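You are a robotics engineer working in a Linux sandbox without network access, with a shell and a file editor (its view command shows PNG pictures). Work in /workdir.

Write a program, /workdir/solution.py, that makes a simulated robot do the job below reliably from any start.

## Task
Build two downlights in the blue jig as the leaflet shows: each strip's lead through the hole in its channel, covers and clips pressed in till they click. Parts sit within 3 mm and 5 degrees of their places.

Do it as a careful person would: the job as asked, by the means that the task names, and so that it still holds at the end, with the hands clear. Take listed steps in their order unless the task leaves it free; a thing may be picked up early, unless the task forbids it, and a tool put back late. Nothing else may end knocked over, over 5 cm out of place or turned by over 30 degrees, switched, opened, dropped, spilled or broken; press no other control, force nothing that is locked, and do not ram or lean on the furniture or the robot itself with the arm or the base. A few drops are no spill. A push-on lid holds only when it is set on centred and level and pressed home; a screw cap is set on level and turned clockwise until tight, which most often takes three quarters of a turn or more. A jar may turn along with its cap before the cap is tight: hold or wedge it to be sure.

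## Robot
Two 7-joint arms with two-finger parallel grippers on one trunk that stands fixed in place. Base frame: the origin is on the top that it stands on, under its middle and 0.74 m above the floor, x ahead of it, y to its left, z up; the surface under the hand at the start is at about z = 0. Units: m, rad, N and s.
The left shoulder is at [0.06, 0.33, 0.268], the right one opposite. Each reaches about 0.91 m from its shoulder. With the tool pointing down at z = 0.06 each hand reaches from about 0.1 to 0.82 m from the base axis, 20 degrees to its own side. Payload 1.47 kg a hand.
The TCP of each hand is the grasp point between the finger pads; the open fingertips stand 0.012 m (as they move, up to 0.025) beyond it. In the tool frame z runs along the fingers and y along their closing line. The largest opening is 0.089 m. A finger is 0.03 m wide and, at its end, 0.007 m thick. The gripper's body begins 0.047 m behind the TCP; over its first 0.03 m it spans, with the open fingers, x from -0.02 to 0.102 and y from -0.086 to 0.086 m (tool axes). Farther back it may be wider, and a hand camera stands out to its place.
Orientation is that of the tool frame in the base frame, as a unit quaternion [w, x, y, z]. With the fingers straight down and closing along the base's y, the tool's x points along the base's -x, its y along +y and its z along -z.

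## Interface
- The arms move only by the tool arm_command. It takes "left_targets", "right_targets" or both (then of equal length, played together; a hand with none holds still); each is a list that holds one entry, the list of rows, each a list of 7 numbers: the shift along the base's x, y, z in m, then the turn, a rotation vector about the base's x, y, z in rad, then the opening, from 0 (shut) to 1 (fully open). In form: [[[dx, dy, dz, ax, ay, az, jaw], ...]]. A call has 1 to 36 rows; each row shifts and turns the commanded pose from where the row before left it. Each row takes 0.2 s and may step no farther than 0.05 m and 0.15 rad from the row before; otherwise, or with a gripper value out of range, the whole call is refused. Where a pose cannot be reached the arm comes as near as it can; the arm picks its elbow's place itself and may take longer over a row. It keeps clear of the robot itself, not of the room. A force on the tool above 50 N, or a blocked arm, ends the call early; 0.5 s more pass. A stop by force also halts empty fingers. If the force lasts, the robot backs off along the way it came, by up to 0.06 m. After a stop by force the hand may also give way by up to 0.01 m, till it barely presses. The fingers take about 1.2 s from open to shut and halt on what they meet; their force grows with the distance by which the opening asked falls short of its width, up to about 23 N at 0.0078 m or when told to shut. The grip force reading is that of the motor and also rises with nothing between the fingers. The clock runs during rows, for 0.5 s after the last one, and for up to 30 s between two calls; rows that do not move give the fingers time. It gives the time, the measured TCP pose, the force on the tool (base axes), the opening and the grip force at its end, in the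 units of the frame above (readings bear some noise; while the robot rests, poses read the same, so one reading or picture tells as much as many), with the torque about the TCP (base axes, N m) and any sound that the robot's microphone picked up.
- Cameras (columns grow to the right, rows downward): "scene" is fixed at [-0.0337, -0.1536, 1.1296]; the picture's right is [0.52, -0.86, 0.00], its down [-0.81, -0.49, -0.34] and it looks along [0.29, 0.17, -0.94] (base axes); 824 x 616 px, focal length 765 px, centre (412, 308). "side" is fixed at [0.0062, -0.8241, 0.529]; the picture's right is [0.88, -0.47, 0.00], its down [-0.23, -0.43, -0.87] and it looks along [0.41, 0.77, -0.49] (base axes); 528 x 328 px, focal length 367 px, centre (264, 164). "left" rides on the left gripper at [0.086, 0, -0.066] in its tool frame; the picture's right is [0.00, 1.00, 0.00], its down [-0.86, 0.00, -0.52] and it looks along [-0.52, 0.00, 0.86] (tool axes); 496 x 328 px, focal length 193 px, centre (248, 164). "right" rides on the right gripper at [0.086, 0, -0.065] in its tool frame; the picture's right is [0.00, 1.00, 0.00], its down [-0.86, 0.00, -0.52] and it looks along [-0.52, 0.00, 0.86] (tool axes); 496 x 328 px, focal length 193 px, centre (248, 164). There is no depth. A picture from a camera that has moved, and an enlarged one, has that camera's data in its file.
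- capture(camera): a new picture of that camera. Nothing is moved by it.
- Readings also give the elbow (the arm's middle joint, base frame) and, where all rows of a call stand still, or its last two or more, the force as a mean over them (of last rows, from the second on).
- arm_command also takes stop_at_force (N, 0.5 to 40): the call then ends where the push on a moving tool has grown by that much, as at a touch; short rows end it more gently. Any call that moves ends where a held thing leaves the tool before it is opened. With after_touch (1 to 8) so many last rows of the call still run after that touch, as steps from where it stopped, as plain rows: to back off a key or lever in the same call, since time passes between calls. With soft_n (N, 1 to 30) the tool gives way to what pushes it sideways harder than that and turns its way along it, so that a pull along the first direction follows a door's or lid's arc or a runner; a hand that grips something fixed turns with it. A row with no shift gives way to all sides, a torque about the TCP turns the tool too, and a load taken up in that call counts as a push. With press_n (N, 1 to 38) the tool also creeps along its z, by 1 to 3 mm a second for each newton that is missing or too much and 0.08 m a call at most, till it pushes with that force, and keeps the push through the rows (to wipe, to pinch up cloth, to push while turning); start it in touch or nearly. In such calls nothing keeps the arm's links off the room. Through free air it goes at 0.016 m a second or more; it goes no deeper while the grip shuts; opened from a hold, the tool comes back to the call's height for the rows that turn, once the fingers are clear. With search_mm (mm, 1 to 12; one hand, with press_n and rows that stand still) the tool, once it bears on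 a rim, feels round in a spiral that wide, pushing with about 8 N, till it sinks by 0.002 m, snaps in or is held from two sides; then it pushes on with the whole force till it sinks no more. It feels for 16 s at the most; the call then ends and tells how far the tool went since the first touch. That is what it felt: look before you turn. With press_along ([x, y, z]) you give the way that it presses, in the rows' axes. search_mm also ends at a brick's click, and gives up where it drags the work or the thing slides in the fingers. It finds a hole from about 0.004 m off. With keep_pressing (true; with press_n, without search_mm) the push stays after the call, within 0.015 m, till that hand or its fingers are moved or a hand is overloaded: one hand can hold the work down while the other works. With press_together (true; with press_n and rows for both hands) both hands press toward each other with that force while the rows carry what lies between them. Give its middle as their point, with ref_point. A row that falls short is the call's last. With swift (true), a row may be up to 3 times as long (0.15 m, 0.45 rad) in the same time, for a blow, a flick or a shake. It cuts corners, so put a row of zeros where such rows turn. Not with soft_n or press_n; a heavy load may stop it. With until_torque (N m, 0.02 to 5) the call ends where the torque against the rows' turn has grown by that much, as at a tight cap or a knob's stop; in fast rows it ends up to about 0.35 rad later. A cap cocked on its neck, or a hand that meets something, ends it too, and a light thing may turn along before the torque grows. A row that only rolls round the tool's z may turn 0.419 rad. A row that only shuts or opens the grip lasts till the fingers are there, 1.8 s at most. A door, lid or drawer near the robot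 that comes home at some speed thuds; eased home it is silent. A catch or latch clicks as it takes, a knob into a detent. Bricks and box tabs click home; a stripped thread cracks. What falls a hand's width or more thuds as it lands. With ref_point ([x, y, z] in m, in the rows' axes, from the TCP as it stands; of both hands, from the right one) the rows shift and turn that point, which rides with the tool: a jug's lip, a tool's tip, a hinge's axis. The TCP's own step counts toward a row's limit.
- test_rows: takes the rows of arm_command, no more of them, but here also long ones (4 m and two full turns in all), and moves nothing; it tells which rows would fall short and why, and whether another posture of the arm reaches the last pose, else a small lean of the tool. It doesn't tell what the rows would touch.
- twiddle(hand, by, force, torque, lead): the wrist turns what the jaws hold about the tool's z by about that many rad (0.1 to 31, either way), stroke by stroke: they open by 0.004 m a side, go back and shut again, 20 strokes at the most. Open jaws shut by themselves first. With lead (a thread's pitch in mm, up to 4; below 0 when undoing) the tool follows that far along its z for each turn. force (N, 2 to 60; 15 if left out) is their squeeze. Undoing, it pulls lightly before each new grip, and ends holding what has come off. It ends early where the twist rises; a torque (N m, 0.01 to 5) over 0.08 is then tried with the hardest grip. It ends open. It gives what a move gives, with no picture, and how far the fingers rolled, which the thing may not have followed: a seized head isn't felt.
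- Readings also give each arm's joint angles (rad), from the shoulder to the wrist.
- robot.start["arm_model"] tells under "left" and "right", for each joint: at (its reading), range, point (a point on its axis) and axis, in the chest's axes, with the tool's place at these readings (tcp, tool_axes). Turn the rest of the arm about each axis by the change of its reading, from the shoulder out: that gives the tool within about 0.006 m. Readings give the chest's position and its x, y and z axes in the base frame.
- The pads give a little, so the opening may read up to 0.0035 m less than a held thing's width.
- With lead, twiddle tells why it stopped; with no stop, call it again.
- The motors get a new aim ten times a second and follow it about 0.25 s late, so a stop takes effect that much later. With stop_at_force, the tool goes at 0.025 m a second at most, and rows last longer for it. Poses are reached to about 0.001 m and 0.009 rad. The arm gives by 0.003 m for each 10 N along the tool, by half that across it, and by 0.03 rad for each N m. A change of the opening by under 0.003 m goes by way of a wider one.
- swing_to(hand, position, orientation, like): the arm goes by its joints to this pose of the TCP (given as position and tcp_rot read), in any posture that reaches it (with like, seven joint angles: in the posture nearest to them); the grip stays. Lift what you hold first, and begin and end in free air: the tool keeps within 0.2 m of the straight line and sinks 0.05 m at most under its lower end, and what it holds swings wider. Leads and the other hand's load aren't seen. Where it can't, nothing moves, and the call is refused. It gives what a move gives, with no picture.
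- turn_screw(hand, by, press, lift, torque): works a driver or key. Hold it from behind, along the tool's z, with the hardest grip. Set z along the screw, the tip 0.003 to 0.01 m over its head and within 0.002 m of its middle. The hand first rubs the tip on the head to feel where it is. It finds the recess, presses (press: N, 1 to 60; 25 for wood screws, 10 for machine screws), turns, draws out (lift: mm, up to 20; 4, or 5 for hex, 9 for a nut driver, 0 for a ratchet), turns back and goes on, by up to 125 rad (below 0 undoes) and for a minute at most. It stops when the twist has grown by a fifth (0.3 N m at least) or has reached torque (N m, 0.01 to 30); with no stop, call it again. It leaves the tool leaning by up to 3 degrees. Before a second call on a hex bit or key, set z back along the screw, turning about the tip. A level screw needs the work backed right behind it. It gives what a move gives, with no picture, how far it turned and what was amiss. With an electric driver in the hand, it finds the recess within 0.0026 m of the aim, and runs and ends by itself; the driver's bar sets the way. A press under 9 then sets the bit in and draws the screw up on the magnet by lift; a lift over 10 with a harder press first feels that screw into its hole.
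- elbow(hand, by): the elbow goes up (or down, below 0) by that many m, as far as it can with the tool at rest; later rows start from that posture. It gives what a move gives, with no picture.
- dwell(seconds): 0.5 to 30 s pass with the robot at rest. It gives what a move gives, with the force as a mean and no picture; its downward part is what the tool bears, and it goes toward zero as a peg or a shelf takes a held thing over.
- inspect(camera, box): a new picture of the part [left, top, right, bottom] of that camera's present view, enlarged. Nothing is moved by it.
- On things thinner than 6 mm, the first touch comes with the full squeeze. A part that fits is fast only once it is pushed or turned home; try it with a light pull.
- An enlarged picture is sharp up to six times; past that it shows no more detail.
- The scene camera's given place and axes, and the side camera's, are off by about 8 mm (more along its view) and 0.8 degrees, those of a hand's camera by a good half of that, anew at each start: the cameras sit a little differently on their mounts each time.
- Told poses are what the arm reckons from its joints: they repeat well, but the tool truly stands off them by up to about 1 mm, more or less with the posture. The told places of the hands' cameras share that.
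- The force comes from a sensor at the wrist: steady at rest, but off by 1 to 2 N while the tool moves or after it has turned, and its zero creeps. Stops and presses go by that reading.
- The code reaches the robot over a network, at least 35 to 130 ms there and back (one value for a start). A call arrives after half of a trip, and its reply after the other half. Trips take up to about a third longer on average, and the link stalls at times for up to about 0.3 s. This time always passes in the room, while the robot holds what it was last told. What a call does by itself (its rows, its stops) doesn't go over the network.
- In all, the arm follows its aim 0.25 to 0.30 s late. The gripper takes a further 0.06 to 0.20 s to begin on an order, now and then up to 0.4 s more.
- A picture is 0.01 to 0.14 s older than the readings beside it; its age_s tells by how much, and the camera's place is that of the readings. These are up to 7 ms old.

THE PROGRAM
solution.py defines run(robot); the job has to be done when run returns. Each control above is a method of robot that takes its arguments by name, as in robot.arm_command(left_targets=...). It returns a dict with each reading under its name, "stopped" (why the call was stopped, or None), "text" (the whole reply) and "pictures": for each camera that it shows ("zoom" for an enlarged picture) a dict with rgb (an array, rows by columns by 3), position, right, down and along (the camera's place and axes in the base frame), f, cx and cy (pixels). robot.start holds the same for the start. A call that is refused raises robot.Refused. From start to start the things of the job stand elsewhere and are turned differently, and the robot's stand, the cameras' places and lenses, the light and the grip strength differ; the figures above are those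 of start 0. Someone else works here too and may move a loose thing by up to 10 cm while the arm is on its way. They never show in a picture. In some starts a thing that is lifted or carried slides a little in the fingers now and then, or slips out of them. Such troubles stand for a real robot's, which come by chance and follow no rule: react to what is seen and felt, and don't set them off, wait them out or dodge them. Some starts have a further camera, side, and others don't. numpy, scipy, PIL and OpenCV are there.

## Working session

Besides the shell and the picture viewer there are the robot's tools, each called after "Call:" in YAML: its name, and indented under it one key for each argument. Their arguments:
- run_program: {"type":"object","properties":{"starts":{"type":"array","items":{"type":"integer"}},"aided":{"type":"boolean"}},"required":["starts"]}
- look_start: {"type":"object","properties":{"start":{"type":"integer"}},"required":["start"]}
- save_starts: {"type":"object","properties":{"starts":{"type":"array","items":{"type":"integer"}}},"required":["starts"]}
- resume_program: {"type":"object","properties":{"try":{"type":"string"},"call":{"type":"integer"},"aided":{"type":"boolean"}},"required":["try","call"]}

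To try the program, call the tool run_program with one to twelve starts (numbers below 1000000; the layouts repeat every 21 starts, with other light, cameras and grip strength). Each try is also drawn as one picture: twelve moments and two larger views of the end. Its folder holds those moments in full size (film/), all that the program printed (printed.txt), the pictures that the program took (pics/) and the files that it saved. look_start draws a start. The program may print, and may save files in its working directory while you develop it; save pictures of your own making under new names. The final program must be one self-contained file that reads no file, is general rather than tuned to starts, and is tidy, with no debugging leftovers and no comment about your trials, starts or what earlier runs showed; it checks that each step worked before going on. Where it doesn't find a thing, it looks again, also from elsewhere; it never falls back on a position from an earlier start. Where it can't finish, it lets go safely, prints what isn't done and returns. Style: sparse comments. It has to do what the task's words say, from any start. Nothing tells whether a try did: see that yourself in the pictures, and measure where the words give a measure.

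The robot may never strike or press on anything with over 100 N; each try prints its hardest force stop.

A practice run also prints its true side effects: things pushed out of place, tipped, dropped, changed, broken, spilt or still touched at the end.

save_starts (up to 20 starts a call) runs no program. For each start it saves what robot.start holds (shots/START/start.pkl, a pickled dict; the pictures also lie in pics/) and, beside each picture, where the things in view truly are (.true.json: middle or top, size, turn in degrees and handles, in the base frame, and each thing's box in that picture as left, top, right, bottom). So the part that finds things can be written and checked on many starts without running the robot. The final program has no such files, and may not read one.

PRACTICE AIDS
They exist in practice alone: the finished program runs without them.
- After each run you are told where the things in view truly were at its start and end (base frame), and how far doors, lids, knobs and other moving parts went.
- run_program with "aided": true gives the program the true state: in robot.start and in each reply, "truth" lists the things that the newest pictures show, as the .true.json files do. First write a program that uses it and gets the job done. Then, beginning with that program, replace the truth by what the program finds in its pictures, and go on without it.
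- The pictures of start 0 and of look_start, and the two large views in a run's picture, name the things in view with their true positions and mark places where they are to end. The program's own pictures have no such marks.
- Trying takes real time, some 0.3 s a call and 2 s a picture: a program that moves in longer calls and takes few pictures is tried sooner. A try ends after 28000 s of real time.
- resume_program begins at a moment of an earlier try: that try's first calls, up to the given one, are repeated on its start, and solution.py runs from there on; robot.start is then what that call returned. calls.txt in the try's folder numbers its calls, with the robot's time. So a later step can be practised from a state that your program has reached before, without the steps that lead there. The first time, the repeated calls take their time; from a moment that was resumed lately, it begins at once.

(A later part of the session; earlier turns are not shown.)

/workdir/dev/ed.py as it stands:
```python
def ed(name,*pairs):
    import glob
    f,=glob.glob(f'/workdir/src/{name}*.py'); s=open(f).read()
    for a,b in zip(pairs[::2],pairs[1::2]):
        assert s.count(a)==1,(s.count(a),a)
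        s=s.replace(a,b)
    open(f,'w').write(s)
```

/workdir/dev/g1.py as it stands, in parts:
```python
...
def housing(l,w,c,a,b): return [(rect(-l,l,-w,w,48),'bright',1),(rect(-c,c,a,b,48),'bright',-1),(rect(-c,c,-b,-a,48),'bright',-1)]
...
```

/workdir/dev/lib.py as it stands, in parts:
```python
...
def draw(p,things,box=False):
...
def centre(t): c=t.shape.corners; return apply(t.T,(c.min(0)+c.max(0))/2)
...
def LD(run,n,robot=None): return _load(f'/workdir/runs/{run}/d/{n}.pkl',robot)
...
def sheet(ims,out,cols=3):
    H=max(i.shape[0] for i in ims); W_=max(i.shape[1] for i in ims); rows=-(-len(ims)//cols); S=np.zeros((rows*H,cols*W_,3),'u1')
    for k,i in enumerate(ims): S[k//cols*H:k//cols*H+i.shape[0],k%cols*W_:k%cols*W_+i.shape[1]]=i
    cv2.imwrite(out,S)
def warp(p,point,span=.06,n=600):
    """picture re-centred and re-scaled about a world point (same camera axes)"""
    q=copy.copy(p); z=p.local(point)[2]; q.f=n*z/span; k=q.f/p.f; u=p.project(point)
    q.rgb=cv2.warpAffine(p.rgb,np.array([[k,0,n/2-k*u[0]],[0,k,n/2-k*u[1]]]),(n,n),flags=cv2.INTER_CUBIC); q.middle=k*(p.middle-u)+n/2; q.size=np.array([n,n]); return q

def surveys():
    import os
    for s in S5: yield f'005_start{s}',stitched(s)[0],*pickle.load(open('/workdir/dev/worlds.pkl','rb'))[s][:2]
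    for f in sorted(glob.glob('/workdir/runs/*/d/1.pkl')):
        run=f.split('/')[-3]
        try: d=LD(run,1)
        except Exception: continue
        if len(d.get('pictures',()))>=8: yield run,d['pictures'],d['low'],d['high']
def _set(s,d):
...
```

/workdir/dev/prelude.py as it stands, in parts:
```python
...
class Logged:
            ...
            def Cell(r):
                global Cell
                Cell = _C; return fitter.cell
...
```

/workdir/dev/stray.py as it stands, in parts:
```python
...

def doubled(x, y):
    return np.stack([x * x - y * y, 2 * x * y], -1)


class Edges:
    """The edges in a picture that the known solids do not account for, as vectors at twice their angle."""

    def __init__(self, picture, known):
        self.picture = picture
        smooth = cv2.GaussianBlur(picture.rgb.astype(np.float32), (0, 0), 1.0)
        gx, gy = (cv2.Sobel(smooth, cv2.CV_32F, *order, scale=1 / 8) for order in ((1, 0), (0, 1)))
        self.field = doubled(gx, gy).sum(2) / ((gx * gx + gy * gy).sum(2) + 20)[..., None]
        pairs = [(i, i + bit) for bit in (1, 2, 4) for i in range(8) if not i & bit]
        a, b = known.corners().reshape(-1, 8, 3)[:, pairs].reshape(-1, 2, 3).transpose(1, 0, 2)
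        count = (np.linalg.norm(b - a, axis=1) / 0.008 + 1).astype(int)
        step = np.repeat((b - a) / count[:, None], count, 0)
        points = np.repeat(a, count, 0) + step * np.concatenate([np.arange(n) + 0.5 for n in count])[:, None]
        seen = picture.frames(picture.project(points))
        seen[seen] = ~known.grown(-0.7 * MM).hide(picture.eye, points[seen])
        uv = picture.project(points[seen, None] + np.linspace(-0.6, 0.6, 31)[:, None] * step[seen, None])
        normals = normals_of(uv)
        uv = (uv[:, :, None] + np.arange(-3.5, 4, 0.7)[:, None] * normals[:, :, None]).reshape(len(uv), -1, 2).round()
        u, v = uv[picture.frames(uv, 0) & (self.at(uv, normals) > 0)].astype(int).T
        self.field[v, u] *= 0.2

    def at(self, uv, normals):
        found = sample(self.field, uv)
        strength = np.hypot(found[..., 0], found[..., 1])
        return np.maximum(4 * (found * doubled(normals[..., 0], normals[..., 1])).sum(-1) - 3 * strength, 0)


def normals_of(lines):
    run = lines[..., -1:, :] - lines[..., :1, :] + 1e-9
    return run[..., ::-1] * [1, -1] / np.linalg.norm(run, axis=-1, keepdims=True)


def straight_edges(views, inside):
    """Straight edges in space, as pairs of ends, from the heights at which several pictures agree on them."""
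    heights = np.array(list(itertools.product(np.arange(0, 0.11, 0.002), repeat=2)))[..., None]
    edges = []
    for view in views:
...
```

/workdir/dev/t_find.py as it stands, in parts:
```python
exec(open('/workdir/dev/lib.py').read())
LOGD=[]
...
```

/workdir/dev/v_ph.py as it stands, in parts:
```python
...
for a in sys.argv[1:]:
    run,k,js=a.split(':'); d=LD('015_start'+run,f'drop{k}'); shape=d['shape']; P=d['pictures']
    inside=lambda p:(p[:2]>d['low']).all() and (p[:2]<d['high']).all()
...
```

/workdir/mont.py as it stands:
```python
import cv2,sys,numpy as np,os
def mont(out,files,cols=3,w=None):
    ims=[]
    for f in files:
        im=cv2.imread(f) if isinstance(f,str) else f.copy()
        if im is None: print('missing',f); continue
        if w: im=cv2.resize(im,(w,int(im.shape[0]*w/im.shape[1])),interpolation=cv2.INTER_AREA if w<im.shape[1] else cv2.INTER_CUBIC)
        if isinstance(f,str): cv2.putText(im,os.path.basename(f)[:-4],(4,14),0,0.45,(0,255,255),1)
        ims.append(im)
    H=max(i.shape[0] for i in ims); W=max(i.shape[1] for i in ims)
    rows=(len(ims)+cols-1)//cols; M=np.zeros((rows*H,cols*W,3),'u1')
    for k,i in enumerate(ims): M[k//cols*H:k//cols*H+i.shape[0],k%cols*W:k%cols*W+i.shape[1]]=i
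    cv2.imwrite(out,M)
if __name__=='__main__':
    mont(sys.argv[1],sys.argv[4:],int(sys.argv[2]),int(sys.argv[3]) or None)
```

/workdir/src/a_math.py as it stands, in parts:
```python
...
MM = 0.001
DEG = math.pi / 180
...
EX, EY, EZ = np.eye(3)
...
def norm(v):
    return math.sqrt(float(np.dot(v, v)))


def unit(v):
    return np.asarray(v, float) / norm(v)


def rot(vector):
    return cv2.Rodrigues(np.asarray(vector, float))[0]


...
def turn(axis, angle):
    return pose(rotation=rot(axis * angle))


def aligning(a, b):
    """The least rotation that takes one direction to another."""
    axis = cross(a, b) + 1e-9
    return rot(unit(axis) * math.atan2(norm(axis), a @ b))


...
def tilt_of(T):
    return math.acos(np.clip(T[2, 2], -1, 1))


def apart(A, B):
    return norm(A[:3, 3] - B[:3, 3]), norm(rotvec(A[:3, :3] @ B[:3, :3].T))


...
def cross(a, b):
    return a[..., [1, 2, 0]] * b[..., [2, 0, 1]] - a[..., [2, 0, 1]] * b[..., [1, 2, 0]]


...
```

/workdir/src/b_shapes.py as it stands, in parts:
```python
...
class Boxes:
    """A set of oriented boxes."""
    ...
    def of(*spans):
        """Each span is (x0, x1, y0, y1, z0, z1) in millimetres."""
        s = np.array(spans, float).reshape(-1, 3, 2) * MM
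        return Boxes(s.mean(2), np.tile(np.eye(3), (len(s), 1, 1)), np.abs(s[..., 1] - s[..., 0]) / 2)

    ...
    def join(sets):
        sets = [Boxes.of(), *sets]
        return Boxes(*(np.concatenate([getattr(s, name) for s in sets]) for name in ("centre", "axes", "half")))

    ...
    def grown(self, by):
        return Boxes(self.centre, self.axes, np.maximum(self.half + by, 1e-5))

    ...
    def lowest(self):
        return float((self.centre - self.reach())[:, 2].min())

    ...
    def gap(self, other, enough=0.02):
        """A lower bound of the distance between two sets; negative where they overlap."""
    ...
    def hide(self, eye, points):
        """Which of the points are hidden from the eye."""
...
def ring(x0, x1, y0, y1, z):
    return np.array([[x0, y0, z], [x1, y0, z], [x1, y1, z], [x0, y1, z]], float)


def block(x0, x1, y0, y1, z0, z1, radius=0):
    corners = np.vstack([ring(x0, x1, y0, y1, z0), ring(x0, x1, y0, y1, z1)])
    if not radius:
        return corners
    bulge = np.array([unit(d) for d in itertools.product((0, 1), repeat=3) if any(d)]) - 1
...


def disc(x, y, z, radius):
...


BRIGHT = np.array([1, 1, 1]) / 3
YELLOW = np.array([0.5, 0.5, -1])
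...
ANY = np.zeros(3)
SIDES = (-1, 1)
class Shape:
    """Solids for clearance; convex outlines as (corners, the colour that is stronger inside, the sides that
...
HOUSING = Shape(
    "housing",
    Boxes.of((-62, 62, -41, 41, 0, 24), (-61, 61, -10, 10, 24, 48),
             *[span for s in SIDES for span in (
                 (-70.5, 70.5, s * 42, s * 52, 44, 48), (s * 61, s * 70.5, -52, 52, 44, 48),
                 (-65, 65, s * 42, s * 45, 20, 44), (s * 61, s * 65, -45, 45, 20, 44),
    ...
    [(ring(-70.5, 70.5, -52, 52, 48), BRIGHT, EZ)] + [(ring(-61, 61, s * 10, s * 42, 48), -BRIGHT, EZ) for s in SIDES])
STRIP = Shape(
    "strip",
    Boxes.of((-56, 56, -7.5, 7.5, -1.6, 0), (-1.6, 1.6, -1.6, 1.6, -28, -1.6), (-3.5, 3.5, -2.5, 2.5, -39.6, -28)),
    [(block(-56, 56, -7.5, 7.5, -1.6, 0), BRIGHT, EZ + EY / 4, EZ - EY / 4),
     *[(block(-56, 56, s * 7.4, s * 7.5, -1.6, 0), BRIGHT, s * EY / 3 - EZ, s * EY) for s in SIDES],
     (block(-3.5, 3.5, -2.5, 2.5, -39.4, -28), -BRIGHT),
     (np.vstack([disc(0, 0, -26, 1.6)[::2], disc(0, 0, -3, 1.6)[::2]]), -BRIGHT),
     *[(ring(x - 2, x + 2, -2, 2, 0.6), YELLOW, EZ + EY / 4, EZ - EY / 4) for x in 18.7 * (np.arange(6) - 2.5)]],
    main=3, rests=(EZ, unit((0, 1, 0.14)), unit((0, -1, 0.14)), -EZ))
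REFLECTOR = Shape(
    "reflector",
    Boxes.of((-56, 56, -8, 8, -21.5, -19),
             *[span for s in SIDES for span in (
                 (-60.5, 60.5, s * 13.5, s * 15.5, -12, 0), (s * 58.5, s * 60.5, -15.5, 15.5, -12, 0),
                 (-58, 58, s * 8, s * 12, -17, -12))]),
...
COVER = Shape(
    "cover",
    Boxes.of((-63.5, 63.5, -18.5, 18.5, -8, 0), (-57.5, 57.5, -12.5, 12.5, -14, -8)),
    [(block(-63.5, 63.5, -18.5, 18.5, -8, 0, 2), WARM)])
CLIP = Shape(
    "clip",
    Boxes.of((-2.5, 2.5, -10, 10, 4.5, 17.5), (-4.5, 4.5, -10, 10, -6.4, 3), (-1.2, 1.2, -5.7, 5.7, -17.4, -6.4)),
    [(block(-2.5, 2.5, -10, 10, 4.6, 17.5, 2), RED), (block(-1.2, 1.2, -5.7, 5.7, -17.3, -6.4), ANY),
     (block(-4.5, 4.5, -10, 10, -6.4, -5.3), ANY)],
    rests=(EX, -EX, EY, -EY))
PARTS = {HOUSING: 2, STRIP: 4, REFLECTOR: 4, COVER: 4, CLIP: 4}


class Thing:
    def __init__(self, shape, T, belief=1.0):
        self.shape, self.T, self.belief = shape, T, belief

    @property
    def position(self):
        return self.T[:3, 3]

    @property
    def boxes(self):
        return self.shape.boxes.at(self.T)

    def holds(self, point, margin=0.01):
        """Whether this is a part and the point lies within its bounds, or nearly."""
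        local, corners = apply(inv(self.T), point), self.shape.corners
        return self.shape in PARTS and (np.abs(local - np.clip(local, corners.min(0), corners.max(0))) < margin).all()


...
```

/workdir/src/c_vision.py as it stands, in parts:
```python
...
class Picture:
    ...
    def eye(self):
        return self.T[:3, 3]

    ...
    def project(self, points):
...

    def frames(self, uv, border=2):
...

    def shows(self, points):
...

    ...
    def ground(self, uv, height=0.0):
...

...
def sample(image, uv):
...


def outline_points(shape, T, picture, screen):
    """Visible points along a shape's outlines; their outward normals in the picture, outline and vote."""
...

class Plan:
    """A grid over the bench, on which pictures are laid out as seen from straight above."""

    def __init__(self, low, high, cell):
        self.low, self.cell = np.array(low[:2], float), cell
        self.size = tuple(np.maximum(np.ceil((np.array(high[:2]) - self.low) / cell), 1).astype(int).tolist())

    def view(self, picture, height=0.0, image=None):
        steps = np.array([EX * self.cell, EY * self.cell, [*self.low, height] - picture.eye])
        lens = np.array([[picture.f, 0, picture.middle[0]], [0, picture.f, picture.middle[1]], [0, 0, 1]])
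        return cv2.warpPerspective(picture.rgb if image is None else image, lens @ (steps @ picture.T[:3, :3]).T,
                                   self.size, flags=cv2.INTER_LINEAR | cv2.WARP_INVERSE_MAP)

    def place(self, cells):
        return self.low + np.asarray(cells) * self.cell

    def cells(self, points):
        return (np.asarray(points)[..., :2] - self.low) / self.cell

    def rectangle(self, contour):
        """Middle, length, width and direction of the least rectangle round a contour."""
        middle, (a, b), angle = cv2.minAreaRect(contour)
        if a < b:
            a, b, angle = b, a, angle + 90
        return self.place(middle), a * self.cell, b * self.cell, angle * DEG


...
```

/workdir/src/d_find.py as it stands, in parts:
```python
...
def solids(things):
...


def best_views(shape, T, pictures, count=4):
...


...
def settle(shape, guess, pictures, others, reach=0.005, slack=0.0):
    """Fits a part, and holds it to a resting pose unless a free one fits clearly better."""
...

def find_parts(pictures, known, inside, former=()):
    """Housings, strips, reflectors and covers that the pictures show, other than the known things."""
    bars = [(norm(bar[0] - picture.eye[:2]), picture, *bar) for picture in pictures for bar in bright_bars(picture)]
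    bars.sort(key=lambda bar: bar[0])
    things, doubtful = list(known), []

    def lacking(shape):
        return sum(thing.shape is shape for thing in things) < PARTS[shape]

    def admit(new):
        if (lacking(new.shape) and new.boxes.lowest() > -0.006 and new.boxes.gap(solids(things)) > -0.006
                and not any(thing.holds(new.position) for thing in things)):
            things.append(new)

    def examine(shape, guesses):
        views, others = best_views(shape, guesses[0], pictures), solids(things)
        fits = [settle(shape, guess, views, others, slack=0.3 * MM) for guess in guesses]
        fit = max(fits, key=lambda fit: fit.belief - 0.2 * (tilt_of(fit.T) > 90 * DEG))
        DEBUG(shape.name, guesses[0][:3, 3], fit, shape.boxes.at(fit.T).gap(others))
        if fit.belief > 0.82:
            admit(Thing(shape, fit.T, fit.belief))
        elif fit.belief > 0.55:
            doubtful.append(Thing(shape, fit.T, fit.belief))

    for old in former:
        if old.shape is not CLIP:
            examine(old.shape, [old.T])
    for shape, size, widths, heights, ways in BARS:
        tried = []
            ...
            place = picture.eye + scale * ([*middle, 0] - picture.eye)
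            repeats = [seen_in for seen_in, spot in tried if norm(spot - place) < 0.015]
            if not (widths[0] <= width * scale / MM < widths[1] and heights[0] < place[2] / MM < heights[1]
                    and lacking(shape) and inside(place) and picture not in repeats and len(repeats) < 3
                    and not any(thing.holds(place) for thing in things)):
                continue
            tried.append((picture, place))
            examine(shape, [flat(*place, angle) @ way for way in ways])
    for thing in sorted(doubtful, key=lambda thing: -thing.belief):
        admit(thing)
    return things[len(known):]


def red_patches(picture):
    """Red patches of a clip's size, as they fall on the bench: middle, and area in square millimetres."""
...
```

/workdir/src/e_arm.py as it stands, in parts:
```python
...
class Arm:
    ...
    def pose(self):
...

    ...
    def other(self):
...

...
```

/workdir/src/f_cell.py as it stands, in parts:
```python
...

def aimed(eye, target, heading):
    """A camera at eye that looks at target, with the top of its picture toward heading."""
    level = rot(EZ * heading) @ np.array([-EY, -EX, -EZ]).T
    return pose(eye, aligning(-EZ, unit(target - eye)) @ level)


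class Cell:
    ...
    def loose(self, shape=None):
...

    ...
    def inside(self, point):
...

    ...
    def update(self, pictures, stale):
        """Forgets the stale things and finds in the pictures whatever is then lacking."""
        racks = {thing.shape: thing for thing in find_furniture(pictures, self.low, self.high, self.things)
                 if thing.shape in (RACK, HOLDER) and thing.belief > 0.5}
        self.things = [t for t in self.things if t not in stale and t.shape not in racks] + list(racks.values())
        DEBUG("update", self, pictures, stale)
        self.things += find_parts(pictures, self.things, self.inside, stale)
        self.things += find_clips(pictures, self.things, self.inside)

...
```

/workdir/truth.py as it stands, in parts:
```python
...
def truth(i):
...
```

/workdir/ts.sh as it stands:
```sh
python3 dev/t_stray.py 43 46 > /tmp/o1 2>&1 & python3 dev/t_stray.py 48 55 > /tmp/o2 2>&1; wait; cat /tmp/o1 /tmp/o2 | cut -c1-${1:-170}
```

View /workdir/v/s.png

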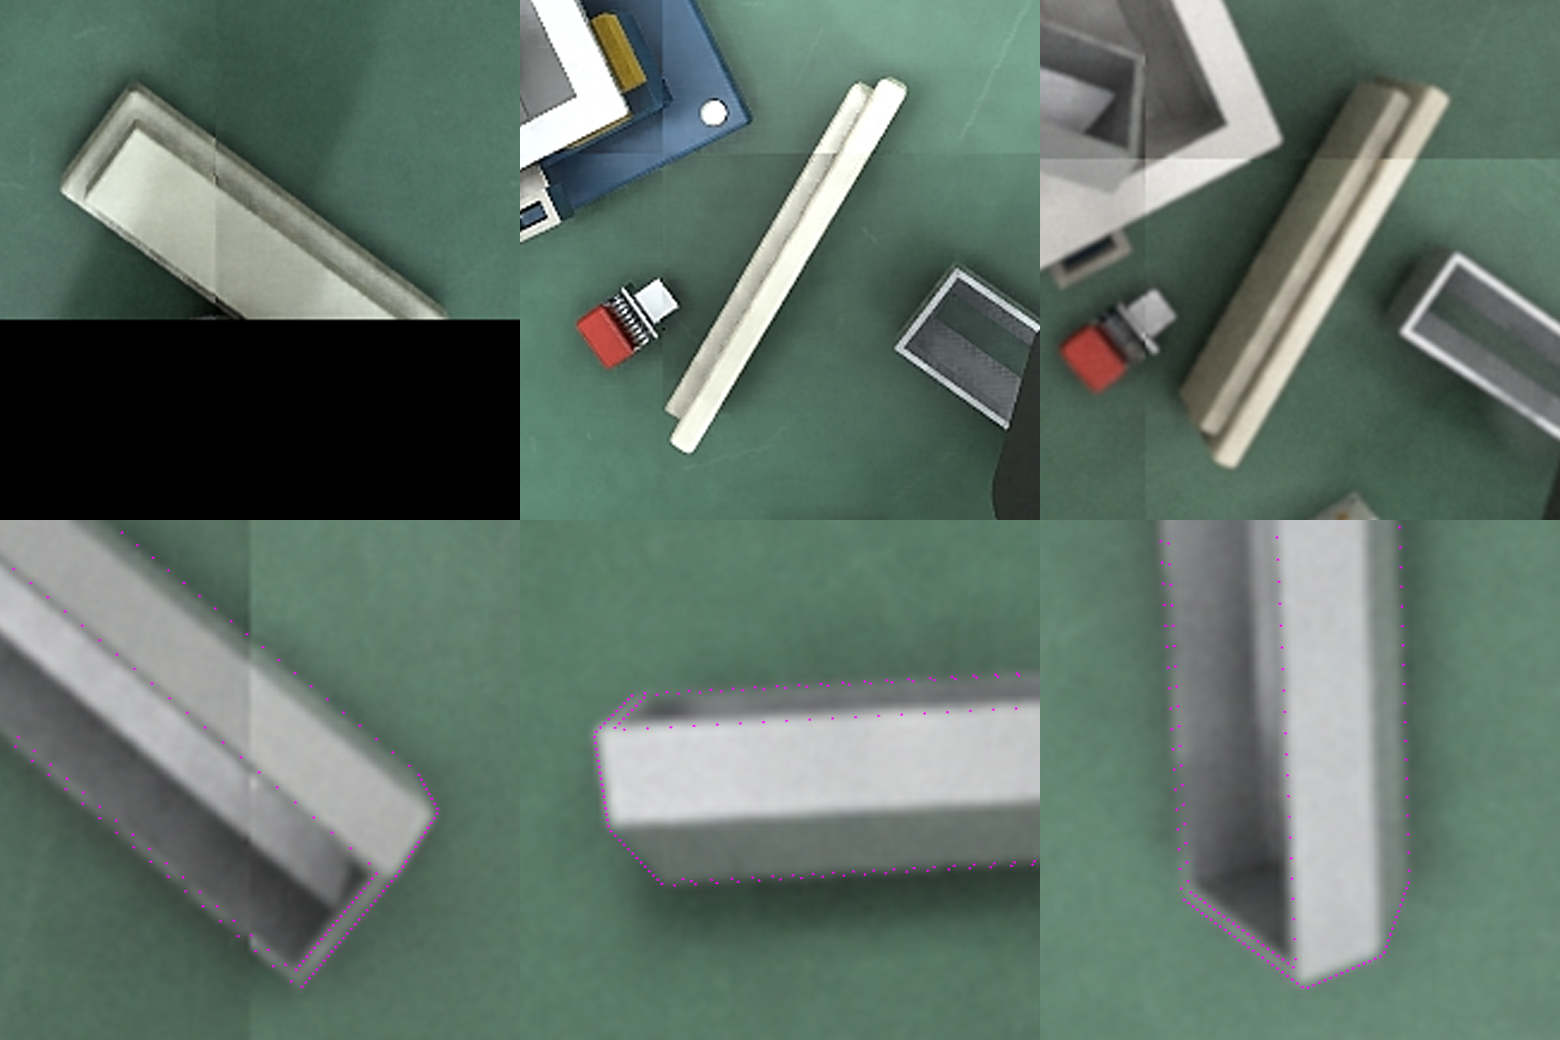

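```bash
cd /workdir && cp -r src src_bak13 && cat dev/ed.py dev/t_upd.py dev/t_find.py && python3 - <<'E'
exec(open('dev/ed.py').read())
ed('b_','''STRIP = Shape(
    "strip",
    Boxes.of((-56, 56, -7.5, 7.5, -1.6, 0), (-1.6, 1.6, -1.6, 1.6, -28, -1.6), (-3.5, 3.5, -2.5, 2.5, -39.6, -28)),
    [(block(-56, 56, -7.5, 7.5, -1.6, 0), BRIGHT, EZ + EY / 4, EZ - EY / 4),
     *[(block(-56, 56, s * 7.4, s * 7.5, -1.6, 0), BRIGHT, s * EY / 3 - EZ, s * EY) for s in SIDES],
     (block(-3.5, 3.5, -2.5, 2.5, -39.4, -28), -BRIGHT),
     (np.vstack([disc(0, 0, -26, 1.6)[::2], disc(0, 0, -3, 1.6)[::2]]), -BRIGHT),
     *[(ring(x - 2, x + 2, -2, 2, 0.6), YELLOW, EZ + EY / 4, EZ - EY / 4) for x in 18.7 * (np.arange(6) - 2.5)]],
''','''LEAD_AND_LEDS = [
    (block(-3.5, 3.5, -2.5, 2.5, -39.4, -28), -BRIGHT),
    (np.vstack([disc(0, 0, -26, 1.6)[::2], disc(0, 0, -3, 1.6)[::2]]), -BRIGHT),
    *[(ring(x - 2, x + 2, -2, 2, 0.6), YELLOW, EZ + EY / 4, EZ - EY / 4) for x in 18.7 * (np.arange(6) - 2.5)]]
STRIP = Shape(
    "strip",
    Boxes.of((-56, 56, -7.5, 7.5, -1.6, 0), (-1.6, 1.6, -1.6, 1.6, -28, -1.6), (-3.5, 3.5, -2.5, 2.5, -39.6, -28)),
    [(block(-56, 56, -7.5, 7.5, -1.6, 0), BRIGHT, EZ + EY / 4, EZ - EY / 4),
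     *[(block(-56, 56, s * 7.4, s * 7.5, -1.6, 0), BRIGHT, s * EY / 3 - EZ, s * EY) for s in SIDES], *LEAD_AND_LEDS],
''','''PARTS = {HOUSING: 2, STRIP: 4, REFLECTOR: 4, COVER: 4, CLIP: 4}
''','''PARTS = {HOUSING: 2, STRIP: 4, REFLECTOR: 4, COVER: 4, CLIP: 4}

# The long parts as they look from any side and on any ground.
ANYHOW = {shape: Shape(shape.name, shape.boxes, outlines, main, shape.rests) for shape, main, outlines in (
    (HOUSING, 3, [(ring(-70.5, 70.5, -52, 52, 48), ANY, EZ), *[(ring(-61, 61, s * 10, s * 42, 48), ANY, EZ) for s in SIDES]]),
    (STRIP, 3, [(block(-56, 56, -7.5, 7.5, -1.6, 0), ANY), *LEAD_AND_LEDS]),
    (REFLECTOR, 4, [
        (np.vstack([block(-60.5, 60.5, -15.5, 15.5, -12, 0), ring(-56, 56, -8, 8, -21.5)]), ANY),
        *[(block(-60.5, 60.5, s * 15.4, s * 15.5, -12, 0), ANY, s * EY + EZ / 2, s * EY - EZ / 2) for s in SIDES],
        (ring(-58.5, 58.5, -13.5, 13.5, 0), -BRIGHT, EZ + 2 * EY, EZ - 2 * EY), (ring(-54, 54, -6, 6, -21.5), ANY)]),
    (COVER, 2, [(block(-63.5, 63.5, -18.5, 18.5, -8, 0, 2), ANY), (block(-57.5, 57.5, -12.5, 12.5, -14, -8), ANY)]))}
''')
ed('d_','''def find_parts(pictures, known, inside, former=()):
    """Housings, strips, reflectors and covers that the pictures show, other than the known things."""''',
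'''def footing(thing, others):
    """How far a thing stands off the bench and the other solids; negative where it would reach into them."""
    return min(thing.boxes.lowest(), thing.boxes.gap(others))


def find_parts(pictures, known, inside, hints=()):
    """The long parts that the pictures show plainly, other than the known things, and some doubtful ones."""''',
'''    def admit(new):
        if (lacking(new.shape) and new.boxes.lowest() > -0.006 and new.boxes.gap(solids(things)) > -0.006
                and not any(thing.holds(new.position) for thing in things)):
            things.append(new)

''','',
'''        if fit.belief > 0.82:
            admit(Thing(shape, fit.T, fit.belief))
        elif fit.belief > 0.55:
            doubtful.append(Thing(shape, fit.T, fit.belief))

    for old in former:
        if old.shape is not CLIP:
            examine(old.shape, [old.T])
''','''        new = Thing(shape, fit.T, fit.belief)
        raised_cover = shape is COVER and abs(new.boxes.lowest()) + 0.06 * tilt_of(new.T) > 0.003
        if (fit.belief > 0.82 and footing(new, others) > -0.005 and not raised_cover
                and not any(thing.holds(new.position) for thing in things)):
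            things.append(new)
        elif fit.belief > 0.5:
            doubtful.append(new)

    for hint in hints:
        if hint.shape is not CLIP and lacking(hint.shape):
            examine(hint.shape, [hint.T])
''','''    for thing in sorted(doubtful, key=lambda thing: -thing.belief):
        admit(thing)
    return things[len(known):]


def red_patches''','''    return things[len(known):], doubtful


def straight_edges(views, inside):
    """New straight edges in space, as pairs of ends, from the heights at which several pictures agree on them."""
    heights = np.array(list(itertools.product(np.arange(0, 0.12, 0.002), repeat=2)))[..., None]
    along, edges = np.arange(-0.1, 0.1, 0.004), []
    for view in views:
        picture = view.picture
        for a, b in picture.ground(view.segments):
            length = norm(b - a)
            if not 0.02 < length < 0.22:
                continue
            line = (a + b) / 2 + np.outer(along, (b - a) / length)
            plain = (view.along(line[None])[0] > 0.4) & picture.shows(line) & (np.abs(along) < 0.18 - length / 2)
            plain &= np.convolve(plain, np.ones(5), "same") > 2
            if plain[np.abs(along) < length / 2].mean() < 0.6 or plain.sum() < 6:
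                continue
            ends = line[plain][[0, -1]]
            share = np.interp(along[plain][::plain.sum() // 8 + 1], along[plain][[0, -1]], (0, 1))[:, None]
            a, b = (ends + (picture.eye - ends) * heights / picture.eye[2]).transpose(1, 0, 2)
            score = sum(other.along(a[:, None] + share * (b - a)[:, None]).mean(1) ** 2 for other in views
                        if other is not view and other.picture.shows(ends).any()) - 2 * np.abs(b - a)[:, 2]
            best = score.argmax()
            if score[best] > 0.3 and inside(a[best]) and norm(b[best] - a[best]) < 0.16:
                edges.append((min(score[best], 2) * plain.sum(), a[best], b[best]))
    distinct = []
    for _, a, b in sorted(edges, key=lambda edge: -edge[0]):
        if not any(norm(a + b - c - d) < 0.1 and max(norm(cross(end - c, unit(d - c))) for end in (a, b)) < 0.004
                   for c, d in distinct):
            distinct.append((a, b))
    return distinct


def evidence(shape, T, views, others=Boxes.of(), shifts=np.zeros((1, 3))):
    """For each shift of a pose, how well the part's outlines lie on new edges; few outlines count for less."""
    hits, total = np.zeros(len(shifts)), 8
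    for view in views:
        points, normals, _, votes = outline_points(shape, T, view.picture, Boxes.join([view.picture.screen, others]))
        if len(points):
            hits += view.at(view.picture.project(points + shifts[:, None]), normals) @ votes
            total += votes.sum() + 3
    return hits / total


def poses_along(shape, a, b, views):
    """The likeliest few poses in which one of a part's long edges lies on a given one, with their evidence."""
    corners = np.vstack([corners for corners, _, _ in shape.outlines[:shape.main]])
    ridges = {tuple(np.round(corner[1:] / 0.005)): corner[1:] for corner in corners if corner[0] > 0.055}
    spare = abs(corners[:, 0].max() - norm(b - a) / 2) + 0.005
    anchors = np.array([(x, *ridge) for x in np.arange(-spare, spare, 0.003) for ridge in ridges.values()])
    views, found = [view for view in views if view.picture.shows((a + b) / 2)[0]], []
    for roll in range(0, 360, 10):
        T = pose((a + b) / 2, aligning(EX, unit(b - a))) @ turn(EX, roll * DEG) @ pose(-anchors.mean(0))
        shifts = (anchors.mean(0) - anchors) @ T[:3, :3].T
        scores = evidence(shape, T, views, shifts=shifts) * (shape.boxes.at(T).lowest() + shifts[:, 2] > -0.006)
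        found.append((scores.max(), pose(shifts[scores.argmax()]) @ T))
    return sorted(found, key=lambda entry: -entry[0])[:5]


def find_stray(pictures, known, inside, hints):
    """The best attested of the lacking long parts, however it lies, from the edges that nothing known accounts for."""
    lacking = [shape for shape in ANYHOW if sum(thing.shape is shape for thing in known) < PARTS[shape]]
    if not lacking:
        return None
    others, firm = solids(known), solids(thing for thing in known if thing.shape not in PARTS or thing.shape is HOUSING)
    views = [NewEdges(picture, others) for picture in pictures]
    edges = straight_edges(views, inside)[:30 + 5 * len(views)]
    found = []
    for shape in lacking:
        model = ANYHOW[shape]
        rough = sorted((entry for a, b in edges for entry in poses_along(model, a, b, views)), key=lambda entry: -entry[0])
        guesses = [(model, T) for _, T in rough[:120]]
        guesses += [(look, hint.T) for hint in hints if hint.shape is shape for look in (shape, model)]
        for look, T in guesses:
            near = others.near(T[:3, 3], 0.2).grown(-MM)
            fit = settle(look, T, best_views(shape, T, pictures), near, slack=0.3 * MM)
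            new = Thing(shape, fit.T, fit.belief)
            if fit.belief > 0.5 and not any(thing.shape is shape and thing.matches(new.T) for thing in known):
                amiss = max(footing(new, others) - 0.003, -0.003 - footing(new, firm), 0)
                new.why = evidence(model, new.T, views, near)[0], footing(new, others), footing(new, firm)
                found.append((new.belief / 2 + new.why[0] - 20 * amiss, new))
    DEBUG("strays", found, edges)
    score, best = max(found, key=lambda entry: entry[0], default=(0, None))
    return best if score > STRAY else None


STRAY = 0.7


def red_patches''')
ed('c_','''class Plan:''','''def doubled(x, y):
    return np.stack([x * x - y * y, 2 * x * y], -1)


def normals_of(lines):
    run = lines[:, -1:] - lines[:, :1] + 1e-9
    return run[..., ::-1] * [1, -1] / np.linalg.norm(run, axis=-1, keepdims=True)


class NewEdges:
    """A picture's edges, as vectors at twice their angle; those of the known solids are dimmed."""

    def __init__(self, picture, known):
        self.picture = picture
        lines = cv2.createLineSegmentDetector().detect(picture.rgb[..., 0].copy())[0]
        self.segments = np.reshape([] if lines is None else lines, (-1, 2, 2))
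        smooth = cv2.GaussianBlur(picture.rgb.astype(np.float32), (0, 0), 1.0)
        gx, gy = (cv2.Sobel(smooth, cv2.CV_32F, *order, scale=1 / 8) for order in ((1, 0), (0, 1)))
        self.field = doubled(gx, gy).sum(2) / ((gx * gx + gy * gy).sum(2) + 20)[..., None]
        pairs = [(i, i + bit) for bit in (1, 2, 4) for i in range(8) if not i & bit]
        a, b = known.corners().reshape(-1, 8, 3)[:, pairs].reshape(-1, 2, 3).transpose(1, 0, 2)
        count = (np.linalg.norm(b - a, axis=1) / 0.008 + 1).astype(int)
        step = np.repeat((b - a) / count[:, None], count, 0)
        points = np.repeat(a, count, 0) + step * np.concatenate([np.arange(n) + 0.5 for n in count])[:, None]
        seen = picture.frames(picture.project(points))
        seen[seen] = ~known.grown(-0.7 * MM).hide(picture.eye, points[seen])
        if seen.any():
            uv = picture.project(points[seen, None] + np.linspace(-0.6, 0.6, 31)[:, None] * step[seen, None])
            normals = normals_of(uv)
            uv = np.hstack([uv + aside * normals for aside in np.arange(-3.5, 4, 0.7)]).round()
            u, v = uv[picture.frames(uv, 0) & (self.at(uv, normals) > 0)].astype(int).T
            self.field[v, u] *= 0.2

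    def at(self, uv, normals):
        found = sample(self.field, uv)
        agreement = (found * doubled(normals[..., 0], normals[..., 1])).sum(-1)
        return np.maximum(4 * agreement - 3 * np.hypot(found[..., 0], found[..., 1]), 0)

    def along(self, lines):
        uv = self.picture.project(lines)
        return self.at(uv, normals_of(uv)) * self.picture.frames(uv)


class Plan:''')
ed('b_','''    def holds(self''','''    def matches(self, T):
        return apart(self.T, T)[0] < 0.008 and min(apart(self.T @ twin, T)[1] for twin in TWINS) < 25 * DEG

    def holds(self''')
ed('f_','''        self.things += find_parts(pictures, self.things, self.inside, stale)
''','''        plain, doubtful = find_parts(pictures, self.things, self.inside, stale)
        self.things += plain
        hints = doubtful + [Thing(shape, housing.T @ twin @ T) for housing in self.fitted if housing.shape is HOUSING
                            for twin in TWINS for shape, T in IN_CHANNEL]
        while stray := find_stray(pictures, self.things, self.inside, hints):
            self.things.append(stray)
''','''def aimed(''','''# Where a part that falls into a channel comes to lie.
IN_CHANNEL = ((STRIP, pose((0, 0.026, 0.0256))), (STRIP, pose((0, 0.026, 0.0255), rot(EX * math.pi))),
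              (REFLECTOR, pose((0, 0.026, 0.0473))))


def aimed(''')
E
cat > dev/t_stray.py <<'E'
"""t_stray.py 43 48:1,2 013_start34:29 : runs Cell.update on drop records or logged updates"""
exec(open('/workdir/dev/lib.py').read())
NAMES={'downlight housing':HOUSING,'wired led strip':STRIP,'channel reflector':REFLECTOR}
def kind(t): return NAMES.get(t['name'], COVER if 'cover' in t['name'] else None)
def right(x,t): return kind(t) is x.shape and norm(centre(x)-t['centre'])<.005 and abs(tilt_of(x.T)/DEG-t['tilt'])<12
def DEBUG(tag,*a):
    if tag=='strays':
        out=[]
        for s,x in sorted(a[0],key=lambda e:-e[0]):
            if len(out)<2 and not any(y.shape is x.shape and y.matches(x.T) for _,y in out): out.append((s,x))
        L.append(' '.join(f"{x.shape.name[0]}{s*100:.0f}"+(f"({x.belief*100:.0f},{x.why[0]*100:.0f},{x.why[1]/MM:.0f},{x.why[2]/MM:.0f},t{tilt_of(x.T)/DEG:.0f})" if not i else "")+('*' if any(right(x,t) for t in TR) else '') for i,(s,x) in enumerate(out)))
        if out: TOP.append(out[0])
find_clips=lambda *a:[]
ims=[]
for run in sys.argv[1:]:
    run,_,ks=run.partition(':')
    for k in (map(int,ks.split(',')) if ks else range(1,13)):
        try: d=LD(run,k) if 'start' in run else LD('015_start'+run,f'drop{k}')
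        except FileNotFoundError: continue
        P=d['pictures']; TR=d.get('truth') or []; L=[]; TOP=[]; t0=time.time()
        c=Cell.__new__(Cell); c.things,c.low,c.high=list(d['things']),d['low'],d['high']
        c.fitted=[t for t in c.things if t.shape is HOUSING and t.position[2]>.025]
        stale=d['stale'] if 'stale' in d else [t for t in c.loose() if t.shape is not CLIP and norm((t.position-d['point'])[:2])<.16 and sum(p.shows(t.boxes.corners()).mean() for p in P)>1.5] if 'point' in d else []
        c.update(P,stale)
        miss=[(kind(t).name[0],t['tilt'],n) for t in TR if kind(t) and not any(right(x,t) for x in c.things) for n in [int(sum(p.shows(np.array(t['centre']))[0] for p in P))] if n>1]
        print(run,k,f'{time.time()-t0:.0f}s',' | '.join(L),'MISSED '+str(miss) if miss else '',flush=True)
        for s,x in TOP:
            for p in best_views(x.shape,x.T,P,2):
                im=draw(warp(p,centre(x),.17,270),[Thing(ANYHOW[x.shape],x.T)]); cv2.putText(im,f"{run[-2:]}:{k} {x.shape.name} {s:.2f}",(3,14),0,.5,(0,255,255),1); ims.append(im)
if 0<len(ims)<=48: sheet(ims,'v/s.png',6)
E
./ts.sh 260
```

```text
def ed(name,*pairs):
    import glob
    f,=glob.glob(f'/workdir/src/{name}*.py'); s=open(f).read()
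    for a,b in zip(pairs[::2],pairs[1::2]):
        assert s.count(a)==1,(s.count(a),a)
        s=s.replace(a,b)
    open(f,'w').write(s)
"""re-run all stored updates of some runs: what is lacking before and after"""
exec(open('dev/lib.py').read())
import re
for run in sys.argv[1:]:
    run,*only=run.split(':')
    for n in only or re.findall(r'update #(\d+)',open(f'runs/{run}/log.txt').read())[1:]:
        d=LD(run,n); th=list(d['things']); ins=lambda p:(p[:2]>d['low']).all() and (p[:2]<d['high']).all()
        lack=lambda: ' '.join(f'{s.name[:3]}{c-sum(t.shape is s for t in th)}' for s,c in PARTS.items() if c>sum(t.shape is s for t in th))
        if len(d['pictures'])>5 and not only: continue
        a=lack(); k=len(th); th+=find_parts(d['pictures'],th,ins); th+=find_clips(d['pictures'],th,ins)
        print(run,n,len(d['pictures']),'stale:',a,'| lacking:',lack(),'|',' '.join(f'{t.belief:.2f}' for t in th[k:]))
exec(open('/workdir/dev/lib.py').read())
LOGD=[]
def DEBUG(n,p,f,g): LOGD.append((n,p,f,g))
W={}; IM=[]
for s in list(map(int,sys.argv[1:])) or S5:
    ps,J=stitched(s); t0=time.time(); LOGD.clear()
    c=np.array([x for p in ps for x in mat_corners(p)]); lo,hi=c.min(0),c.max(0)
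    F=[Thing(JIG,J),Thing(Shape("stand",Boxes.join([STAND]+[ARM_FOOT.at(pose((.06,y,0))) for y in (-.33,.33)])),pose())]+find_furniture(ps,lo,hi); t1=time.time()
    P=find_parts(ps,F,lambda p:(p[:2]>lo).all() and (p[:2]<hi).all()); P+=find_clips(ps,F+P,lambda p:(p[:2]>lo).all() and (p[:2]<hi).all()); IM+=[crop(best_views(CLIP,t.T,ps)[0],t.position+block(-1,1,-1,1,-.1,.1)*.024,[t],180,2,True) for t in P if t.shape is CLIP]; t2=time.time()
    acc=[f.belief for n,p,f,g in LOGD if any(f.T is x.T for x in P)]; rej=[(round(f.belief,2),n) for n,p,f,g in LOGD if not any(x.shape.name==n and norm(x.position-f.T[:3,3])<.01 for x in P)]
    print(s,"".join(t.shape.name[:2] for t in F),[sum(t.shape is k for t in P) for k in PARTS],round(t1-t0,1),round(t2-t1,1),len(LOGD),'min acc',np.sort(acc)[:3].round(2),'max rej',sorted(rej)[-2:])
    W[s]=(lo,hi,[(t.shape.name,t.T,t.shape.boxes.half) for t in F+P])
    for t in alltruth(s):
        n=t['name'].split()[-1]; c=[x for x in P if x.shape.name==n]
        if not c: continue
        x=min(c,key=lambda x:norm(centre(x)-t['centre'])); e=(centre(x)-t['centre'])*1000; dt=tilt_of(x.T)/DEG-t['tilt']
        if norm(e)>3 or abs(dt)>6:
            print('  OFF',n,t['centre'],t['tilt'],e.round(1),round(dt,1),[(round(f.belief,2),round(tilt_of(f.T)/DEG)) for m,p,f,g in LOGD if m==n and norm(p-t['centre'])<.04])
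if len(W)==12: pickle.dump(W,open('dev/worlds.pkl','wb'))
mont('v/a.png',IM,8)
Still running in the background as job /tmp/bash_jobs.1000/ec7a4ef9db1e (pid 6048).
```

```bash
cat /tmp/o1 /tmp/o2 | cut -c1-330
```

```text
43 1 8s s95(88,51,-1,-1,t46)* s72 
43 2 21s r114(91,69,-0,-0,t50)* r88 | s76(69,41,2,2,t137) s72 
43 3 50s r112(93,66,-0,-0,t55)* c103 | c103(97,54,0,0,t1) s85* | s85(75,48,-1,-1,t47)* s67 
43 4 74s r127(100,77,0,0,t51)* c96 | s92(85,49,-0,-0,t72)* s64 | s64(84,27,-6,-6,t160) c64 
43 5 88s r123(97,74,-1,-1,t0)* r115* | r115(93,69,-1,-1,t50)* c103 | c103(98,55,0,0,t1) s94* | s94(87,51,-1,-1,t47)* s88 
43 6 117s r107(94,60,-2,-2,t50)* c95 | c94(89,50,-1,-1,t2) s85* | s85(76,47,-1,-1,t46)* s76 | c75(97,57,18,20,t1)* c68 | r104(97,55,-1,-1,t0)* r58 
43 7 84s c81(76,43,-2,-2,t61) c70 | s70(67,42,-5,-5,t150) c70 | c70(79,38,-7,-7,t61) c69* | r57(73,32,-9,-9,t66) r48 MISSED [('r', 0, 3), ('c', 0, 3)]
43 8 74s c105(99,55,-1,-1,t1)* r103* | r103(93,56,-2,-1,t44)* r80 | s64(85,43,-14,-14,t81) r61 MISSED [('s', 82, 3), ('r', 68, 2)]
43 9 129s c114(99,65,-1,-1,t3)* r109* | r109(85,66,-1,-1,t68)* c108* | c108(88,64,-1,-1,t90)* r92* | r92(85,50,-2,-2,t52)* r80 | r80(82,60,-13,-13,t27) s79 | s52(67,29,-8,-8,t102) s43 MISSED [('s', 82, 3), ('s', 82, 3)]
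43 10 173s r118(94,70,-2,-1,t44)* s110* | s110(94,63,-1,-1,t0)* c108* | c108(88,65,-0,-0,t0)* r108* | r101(94,54,-2,-2,t53)* c97 | c97(94,50,-0,-0,t0) r87* | r87(89,42,-12,-0,t0)* c87 | c73(71,38,-3,-3,t61) c62 MISSED [('s', 82, 2), ('c', 90, 2)]
43 11 127s c118(100,68,0,0,t89)* r111* | r111(90,65,-0,-0,t71)* r92 | r89(88,45,-3,-3,t54)* r68 | c62(68,28,-1,-1,t13) r55 
43 12 194s c116(96,68,-0,-0,t0)* c102* | c111(96,63,-1,-1,t0)* s102* | s102(88,58,-0,-0,t1)* r91* | r91(91,45,-0,1,t52)* c80 | c80(72,44,-2,-2,t61) c77 | r74(84,37,-6,-6,t70) s62 | s62(54,35,3,3,t100) s57 MISSED [('s', 82, 2), ('r', 68, 2)]
46 1 9s h124(98,80,-5,-5,t20)* h96 MISSED [('s', 114, 3)]
48 1 8s s96(93,49,1,1,t180)* s58 
48 2 7s s94(91,49,-0,-0,t180)* s75 
48 3 28s c114(99,64,-1,-1,t2)* s94* | s94(90,49,1,1,t180)* s64 
48 4 39s c101(88,57,-1,-1,t0)* s93* | s93(90,48,0,1,t48)* s65 | s61(57,32,1,1,t77) s56 
48 5 38s c117(100,67,-1,-1,t1)* s91* | s91(86,48,-0,-0,t180)* s74 | s74(95,29,-4,-4,t141) s58 
48 6 172s c117(96,69,0,0,t9)* c110* | c111(97,62,-7,-1,t3) c110* | c110(82,70,0,0,t0)* r104* | r104(95,57,-2,-2,t51)* r90 | c84(79,45,3,3,t175) c82 | s75(70,40,1,1,t37) r68 | r70(73,38,-6,-6,t64) r68 MISSED [('s', 36, 3)]
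48 7 88s c115(97,67,-1,-1,t1)* s100* | s100(99,51,-2,0,t180)* s96* | s96(93,50,-0,-0,t180)* s73 | s73(88,35,-6,-6,t146) s65 | c62(86,32,-9,-9,t97) c55 MISSED [('s', 36, 2), ('r', 51, 2)]
48 8 121s c119(98,70,1,1,t10)* r103* | c104(97,56,-0,0,t0) r104* | r104(87,60,-1,-1,t51)* s102* | s102(91,56,-0,-0,t180)* s80* | s80(82,39,-1,-1,t36)* c79 | c79(87,37,-4,-4,t124) c76 | s52(50,27,-2,-2,t121) s46 
48 9 186s s104(95,57,-1,-1,t36)* s102* | s102(95,55,-2,0,t180)* c102* | c102(89,57,-1,-0,t10)* r101* | r101(93,54,-1,-1,t51)* r91* | r91(99,41,-5,-0,t0)* s90* | s90(85,48,-0,-0,t179)* c80 | c77(85,34,-2,1,t85) c75 MISSED [('r', 0, 2)]
48 10 176s c116(90,71,-1,-1,t11)* r103* | c106(96,58,-1,-0,t0) r105* | r105(85,62,-1,-1,t53)* s95* | s95(85,52,0,0,t180)* r93 | r93(84,52,3,3,t87) r93 | c84(77,45,3,3,t122) s82* | s82(81,42,-2,-2,t37)* s66 | s66(84,24,-4,4,t152) s65 MISSED [('r', 0, 2)]
48 11 113s c99(86,56,-5,-0,t0)* s88* | s88(70,54,-3,-3,t36)* s74 | c73(72,42,-5,-5,t62) c72 | r63(58,34,-8,-0,t120) r62 
55 1 8s s70(95,37,-10,-10,t82) s69 MISSED [('s', 33, 3)]
55 2 8s s71(66,38,-1,-1,t133) s62 MISSED [('s', 33, 3)]
55 3 53s c112(89,67,-0,0,t17)* s88 | r105(89,61,-1,1,t17)* r91 | s88(78,49,-1,-1,t133) s85 MISSED [('s', 33, 3)]
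55 4 76s c113(94,66,2,2,t17)* s104* | s104(96,56,1,1,t166)* r100* | r100(86,57,-0,0,t17)* r100* | r100(87,57,-1,-1,t50)* r93 | s64(79,37,-9,-9,t163) s63 MISSED [('s', 33, 2)]
55 5 66s c115(99,66,1,1,t17)* r107* | r107(88,63,-1,-1,t51)* r105* | r105(90,60,-3,0,t16)* s104* | s104(93,57,0,1,t166)* s72 | s72(91,32,-6,-6,t91) s69 MISSED [('s', 33, 2)]
```

```bash
cd /workdir && kill -- -$(cat /tmp/bash_jobs.1000/ec7a4ef9db1e/pid); cat > dev/v_miss.py <<'E'
exec(open('/workdir/dev/lib.py').read())
ims=[]
for a in sys.argv[1:]:
    run,k,name,tilt=a.split(':'); d=LD('015_start'+run,f'drop{k}'); P=d['pictures']
    t=[t for t in d['truth'] if name in t['name'] and t['tilt']==int(tilt) and sum(p.shows(np.array(t['centre']))[0] for p in P)>1][0]; c=np.array(t['centre'])
    inside=lambda p:(p[:2]>d['low']).all() and (p[:2]<d['high']).all()
    V=[NewEdges(p,solids(d['things'])) for p in P]; E=straight_edges(V,inside)
    shape={'strip':STRIP,'refl':REFLECTOR,'cover':COVER}[name]
    near=[(i,a,b) for i,(a,b) in enumerate(E) if norm((a+b)/2-c)<.05]
    print(a,len(E),[(i,round(norm(b-a)*1000)) for i,a,b in near],[ (x.shape.name,round(tilt_of(x.T)/DEG),round(x.belief,2)) for x in d['things'] if norm(centre(x)-c)<.03])
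    for i,a,b in near[:4]: print('  ',i,[(round(s,2),round(tilt_of(T)/DEG),round(norm(centre(Thing(shape,T))-c)*1000)) for s,T in poses_along(ANYHOW[shape],a,b,V)])
    for p in P:
        q=warp(p,c,.17,280); im=draw(q,[])
        for i,a,b in near[:4]:
            u=(q.project(np.array([a,b]))*16).astype(int); cv2.line(im,tuple(u[0].tolist()),tuple(u[1].tolist()),(0,0,255),1,cv2.LINE_AA,4)
        ims.append(im)
sheet(ims,'v/s.png',6)
E
python3 dev/v_miss.py 55:1:strip:33 55:3:strip:33 43:8:strip:82 43:9:strip:82 46:1:strip:114 48:6:strip:36 43:7:refl:0 43:10:cover:90
```

```text
55:1:strip:33 171 [(167, 60)] []
   167 [(0.12, 31, 22), (0.12, 162, 42), (0.12, 158, 49), (0.11, 166, 65), (0.11, 154, 32)]
55:3:strip:33 89 [(86, 43)] []
   86 [(0.11, 129, 57), (0.1, 64, 61), (0.1, 65, 63), (0.1, 51, 71), (0.1, 54, 65)]
43:8:strip:82 290 [(89, 67), (91, 102), (118, 93)] []
   89 [(0.24, 130, 45), (0.22, 80, 11), (0.22, 70, 8), (0.22, 90, 15), (0.2, 100, 18)]
   91 [(0.22, 131, 46), (0.19, 42, 25), (0.18, 49, 29), (0.17, 125, 55), (0.16, 31, 33)]
   118 [(0.26, 46, 20), (0.24, 55, 9), (0.23, 85, 20), (0.22, 65, 12), (0.21, 75, 16)]
43:9:strip:82 113 [(77, 38), (79, 37), (83, 69), (85, 28)] []
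   77 [(0.18, 70, 54), (0.17, 80, 53), (0.16, 120, 66), (0.15, 110, 63), (0.15, 160, 27)]
   79 [(0.2, 70, 47), (0.17, 80, 51), (0.16, 60, 48), (0.15, 160, 31), (0.15, 100, 61)]
   83 [(0.18, 70, 42), (0.17, 60, 39), (0.16, 100, 45), (0.15, 80, 46), (0.13, 150, 47)]
   85 [(0.18, 140, 68), (0.16, 100, 39), (0.16, 90, 36), (0.15, 80, 34), (0.14, 40, 34)]
46:1:strip:114 152 [(13, 101), (19, 103), (34, 99), (118, 22), (135, 24)] []
   13 [(0.35, 110, 4), (0.29, 120, 8), (0.27, 100, 2), (0.27, 90, 5), (0.25, 130, 11)]
   19 [(0.39, 120, 3), (0.33, 110, 2), (0.28, 90, 9), (0.27, 60, 5), (0.26, 70, 1)]
   34 [(0.26, 110, 14), (0.24, 60, 5), (0.23, 100, 11), (0.22, 120, 17), (0.21, 110, 36)]
   118 [(0.2, 86, 15), (0.19, 96, 19), (0.18, 105, 24), (0.17, 135, 33), (0.17, 115, 27)]
48:6:strip:36 79 [(6, 82), (12, 92), (19, 104), (23, 65), (24, 66), (25, 111), (31, 101), (32, 84), (35, 60)] []
   6 [(0.36, 34, 6), (0.31, 35, 5), (0.29, 58, 19), (0.29, 146, 44), (0.28, 122, 47)]
   12 [(0.37, 34, 1), (0.34, 36, 3), (0.3, 36, 4), (0.29, 146, 38), (0.29, 115, 41)]
   19 [(0.38, 31, 3), (0.31, 147, 40), (0.31, 33, 4), (0.3, 123, 44), (0.29, 149, 42)]
   23 [(0.35, 34, 7), (0.32, 146, 43), (0.32, 37, 10), (0.3, 146, 42), (0.27, 61, 17)]
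43:7:refl:0 167 [(39, 46), (41, 58), (53, 62), (57, 45)] []
   39 [(0.27, 15, 15), (0.25, 5, 7), (0.23, 86, 54), (0.21, 114, 28), (0.21, 94, 33)]
   41 [(0.27, 9, 3), (0.26, 5, 6), (0.23, 82, 54), (0.23, 108, 7), (0.23, 18, 12)]
   53 [(0.27, 7, 7), (0.25, 5, 4), (0.24, 17, 17), (0.23, 106, 11), (0.2, 56, 52)]
   57 [(0.21, 88, 33), (0.2, 106, 33), (0.2, 83, 21), (0.2, 92, 18), (0.19, 71, 37)]
43:10:cover:90 250 [(71, 64), (94, 50), (103, 120), (130, 97), (184, 96), (191, 115), (216, 21), (228, 109), (242, 22)] []
   71 [(0.28, 9, 32), (0.28, 21, 25), (0.27, 49, 19), (0.26, 30, 25), (0.26, 166, 10)]
   94 [(0.41, 131, 18), (0.35, 49, 17), (0.31, 91, 5), (0.3, 141, 13), (0.29, 29, 24)]
   103 [(0.42, 130, 11), (0.4, 90, 5), (0.38, 90, 3), (0.33, 80, 5), (0.33, 100, 3)]
   130 [(0.3, 39, 28), (0.29, 38, 27), (0.29, 91, 41), (0.28, 39, 28), (0.27, 43, 30)]
```

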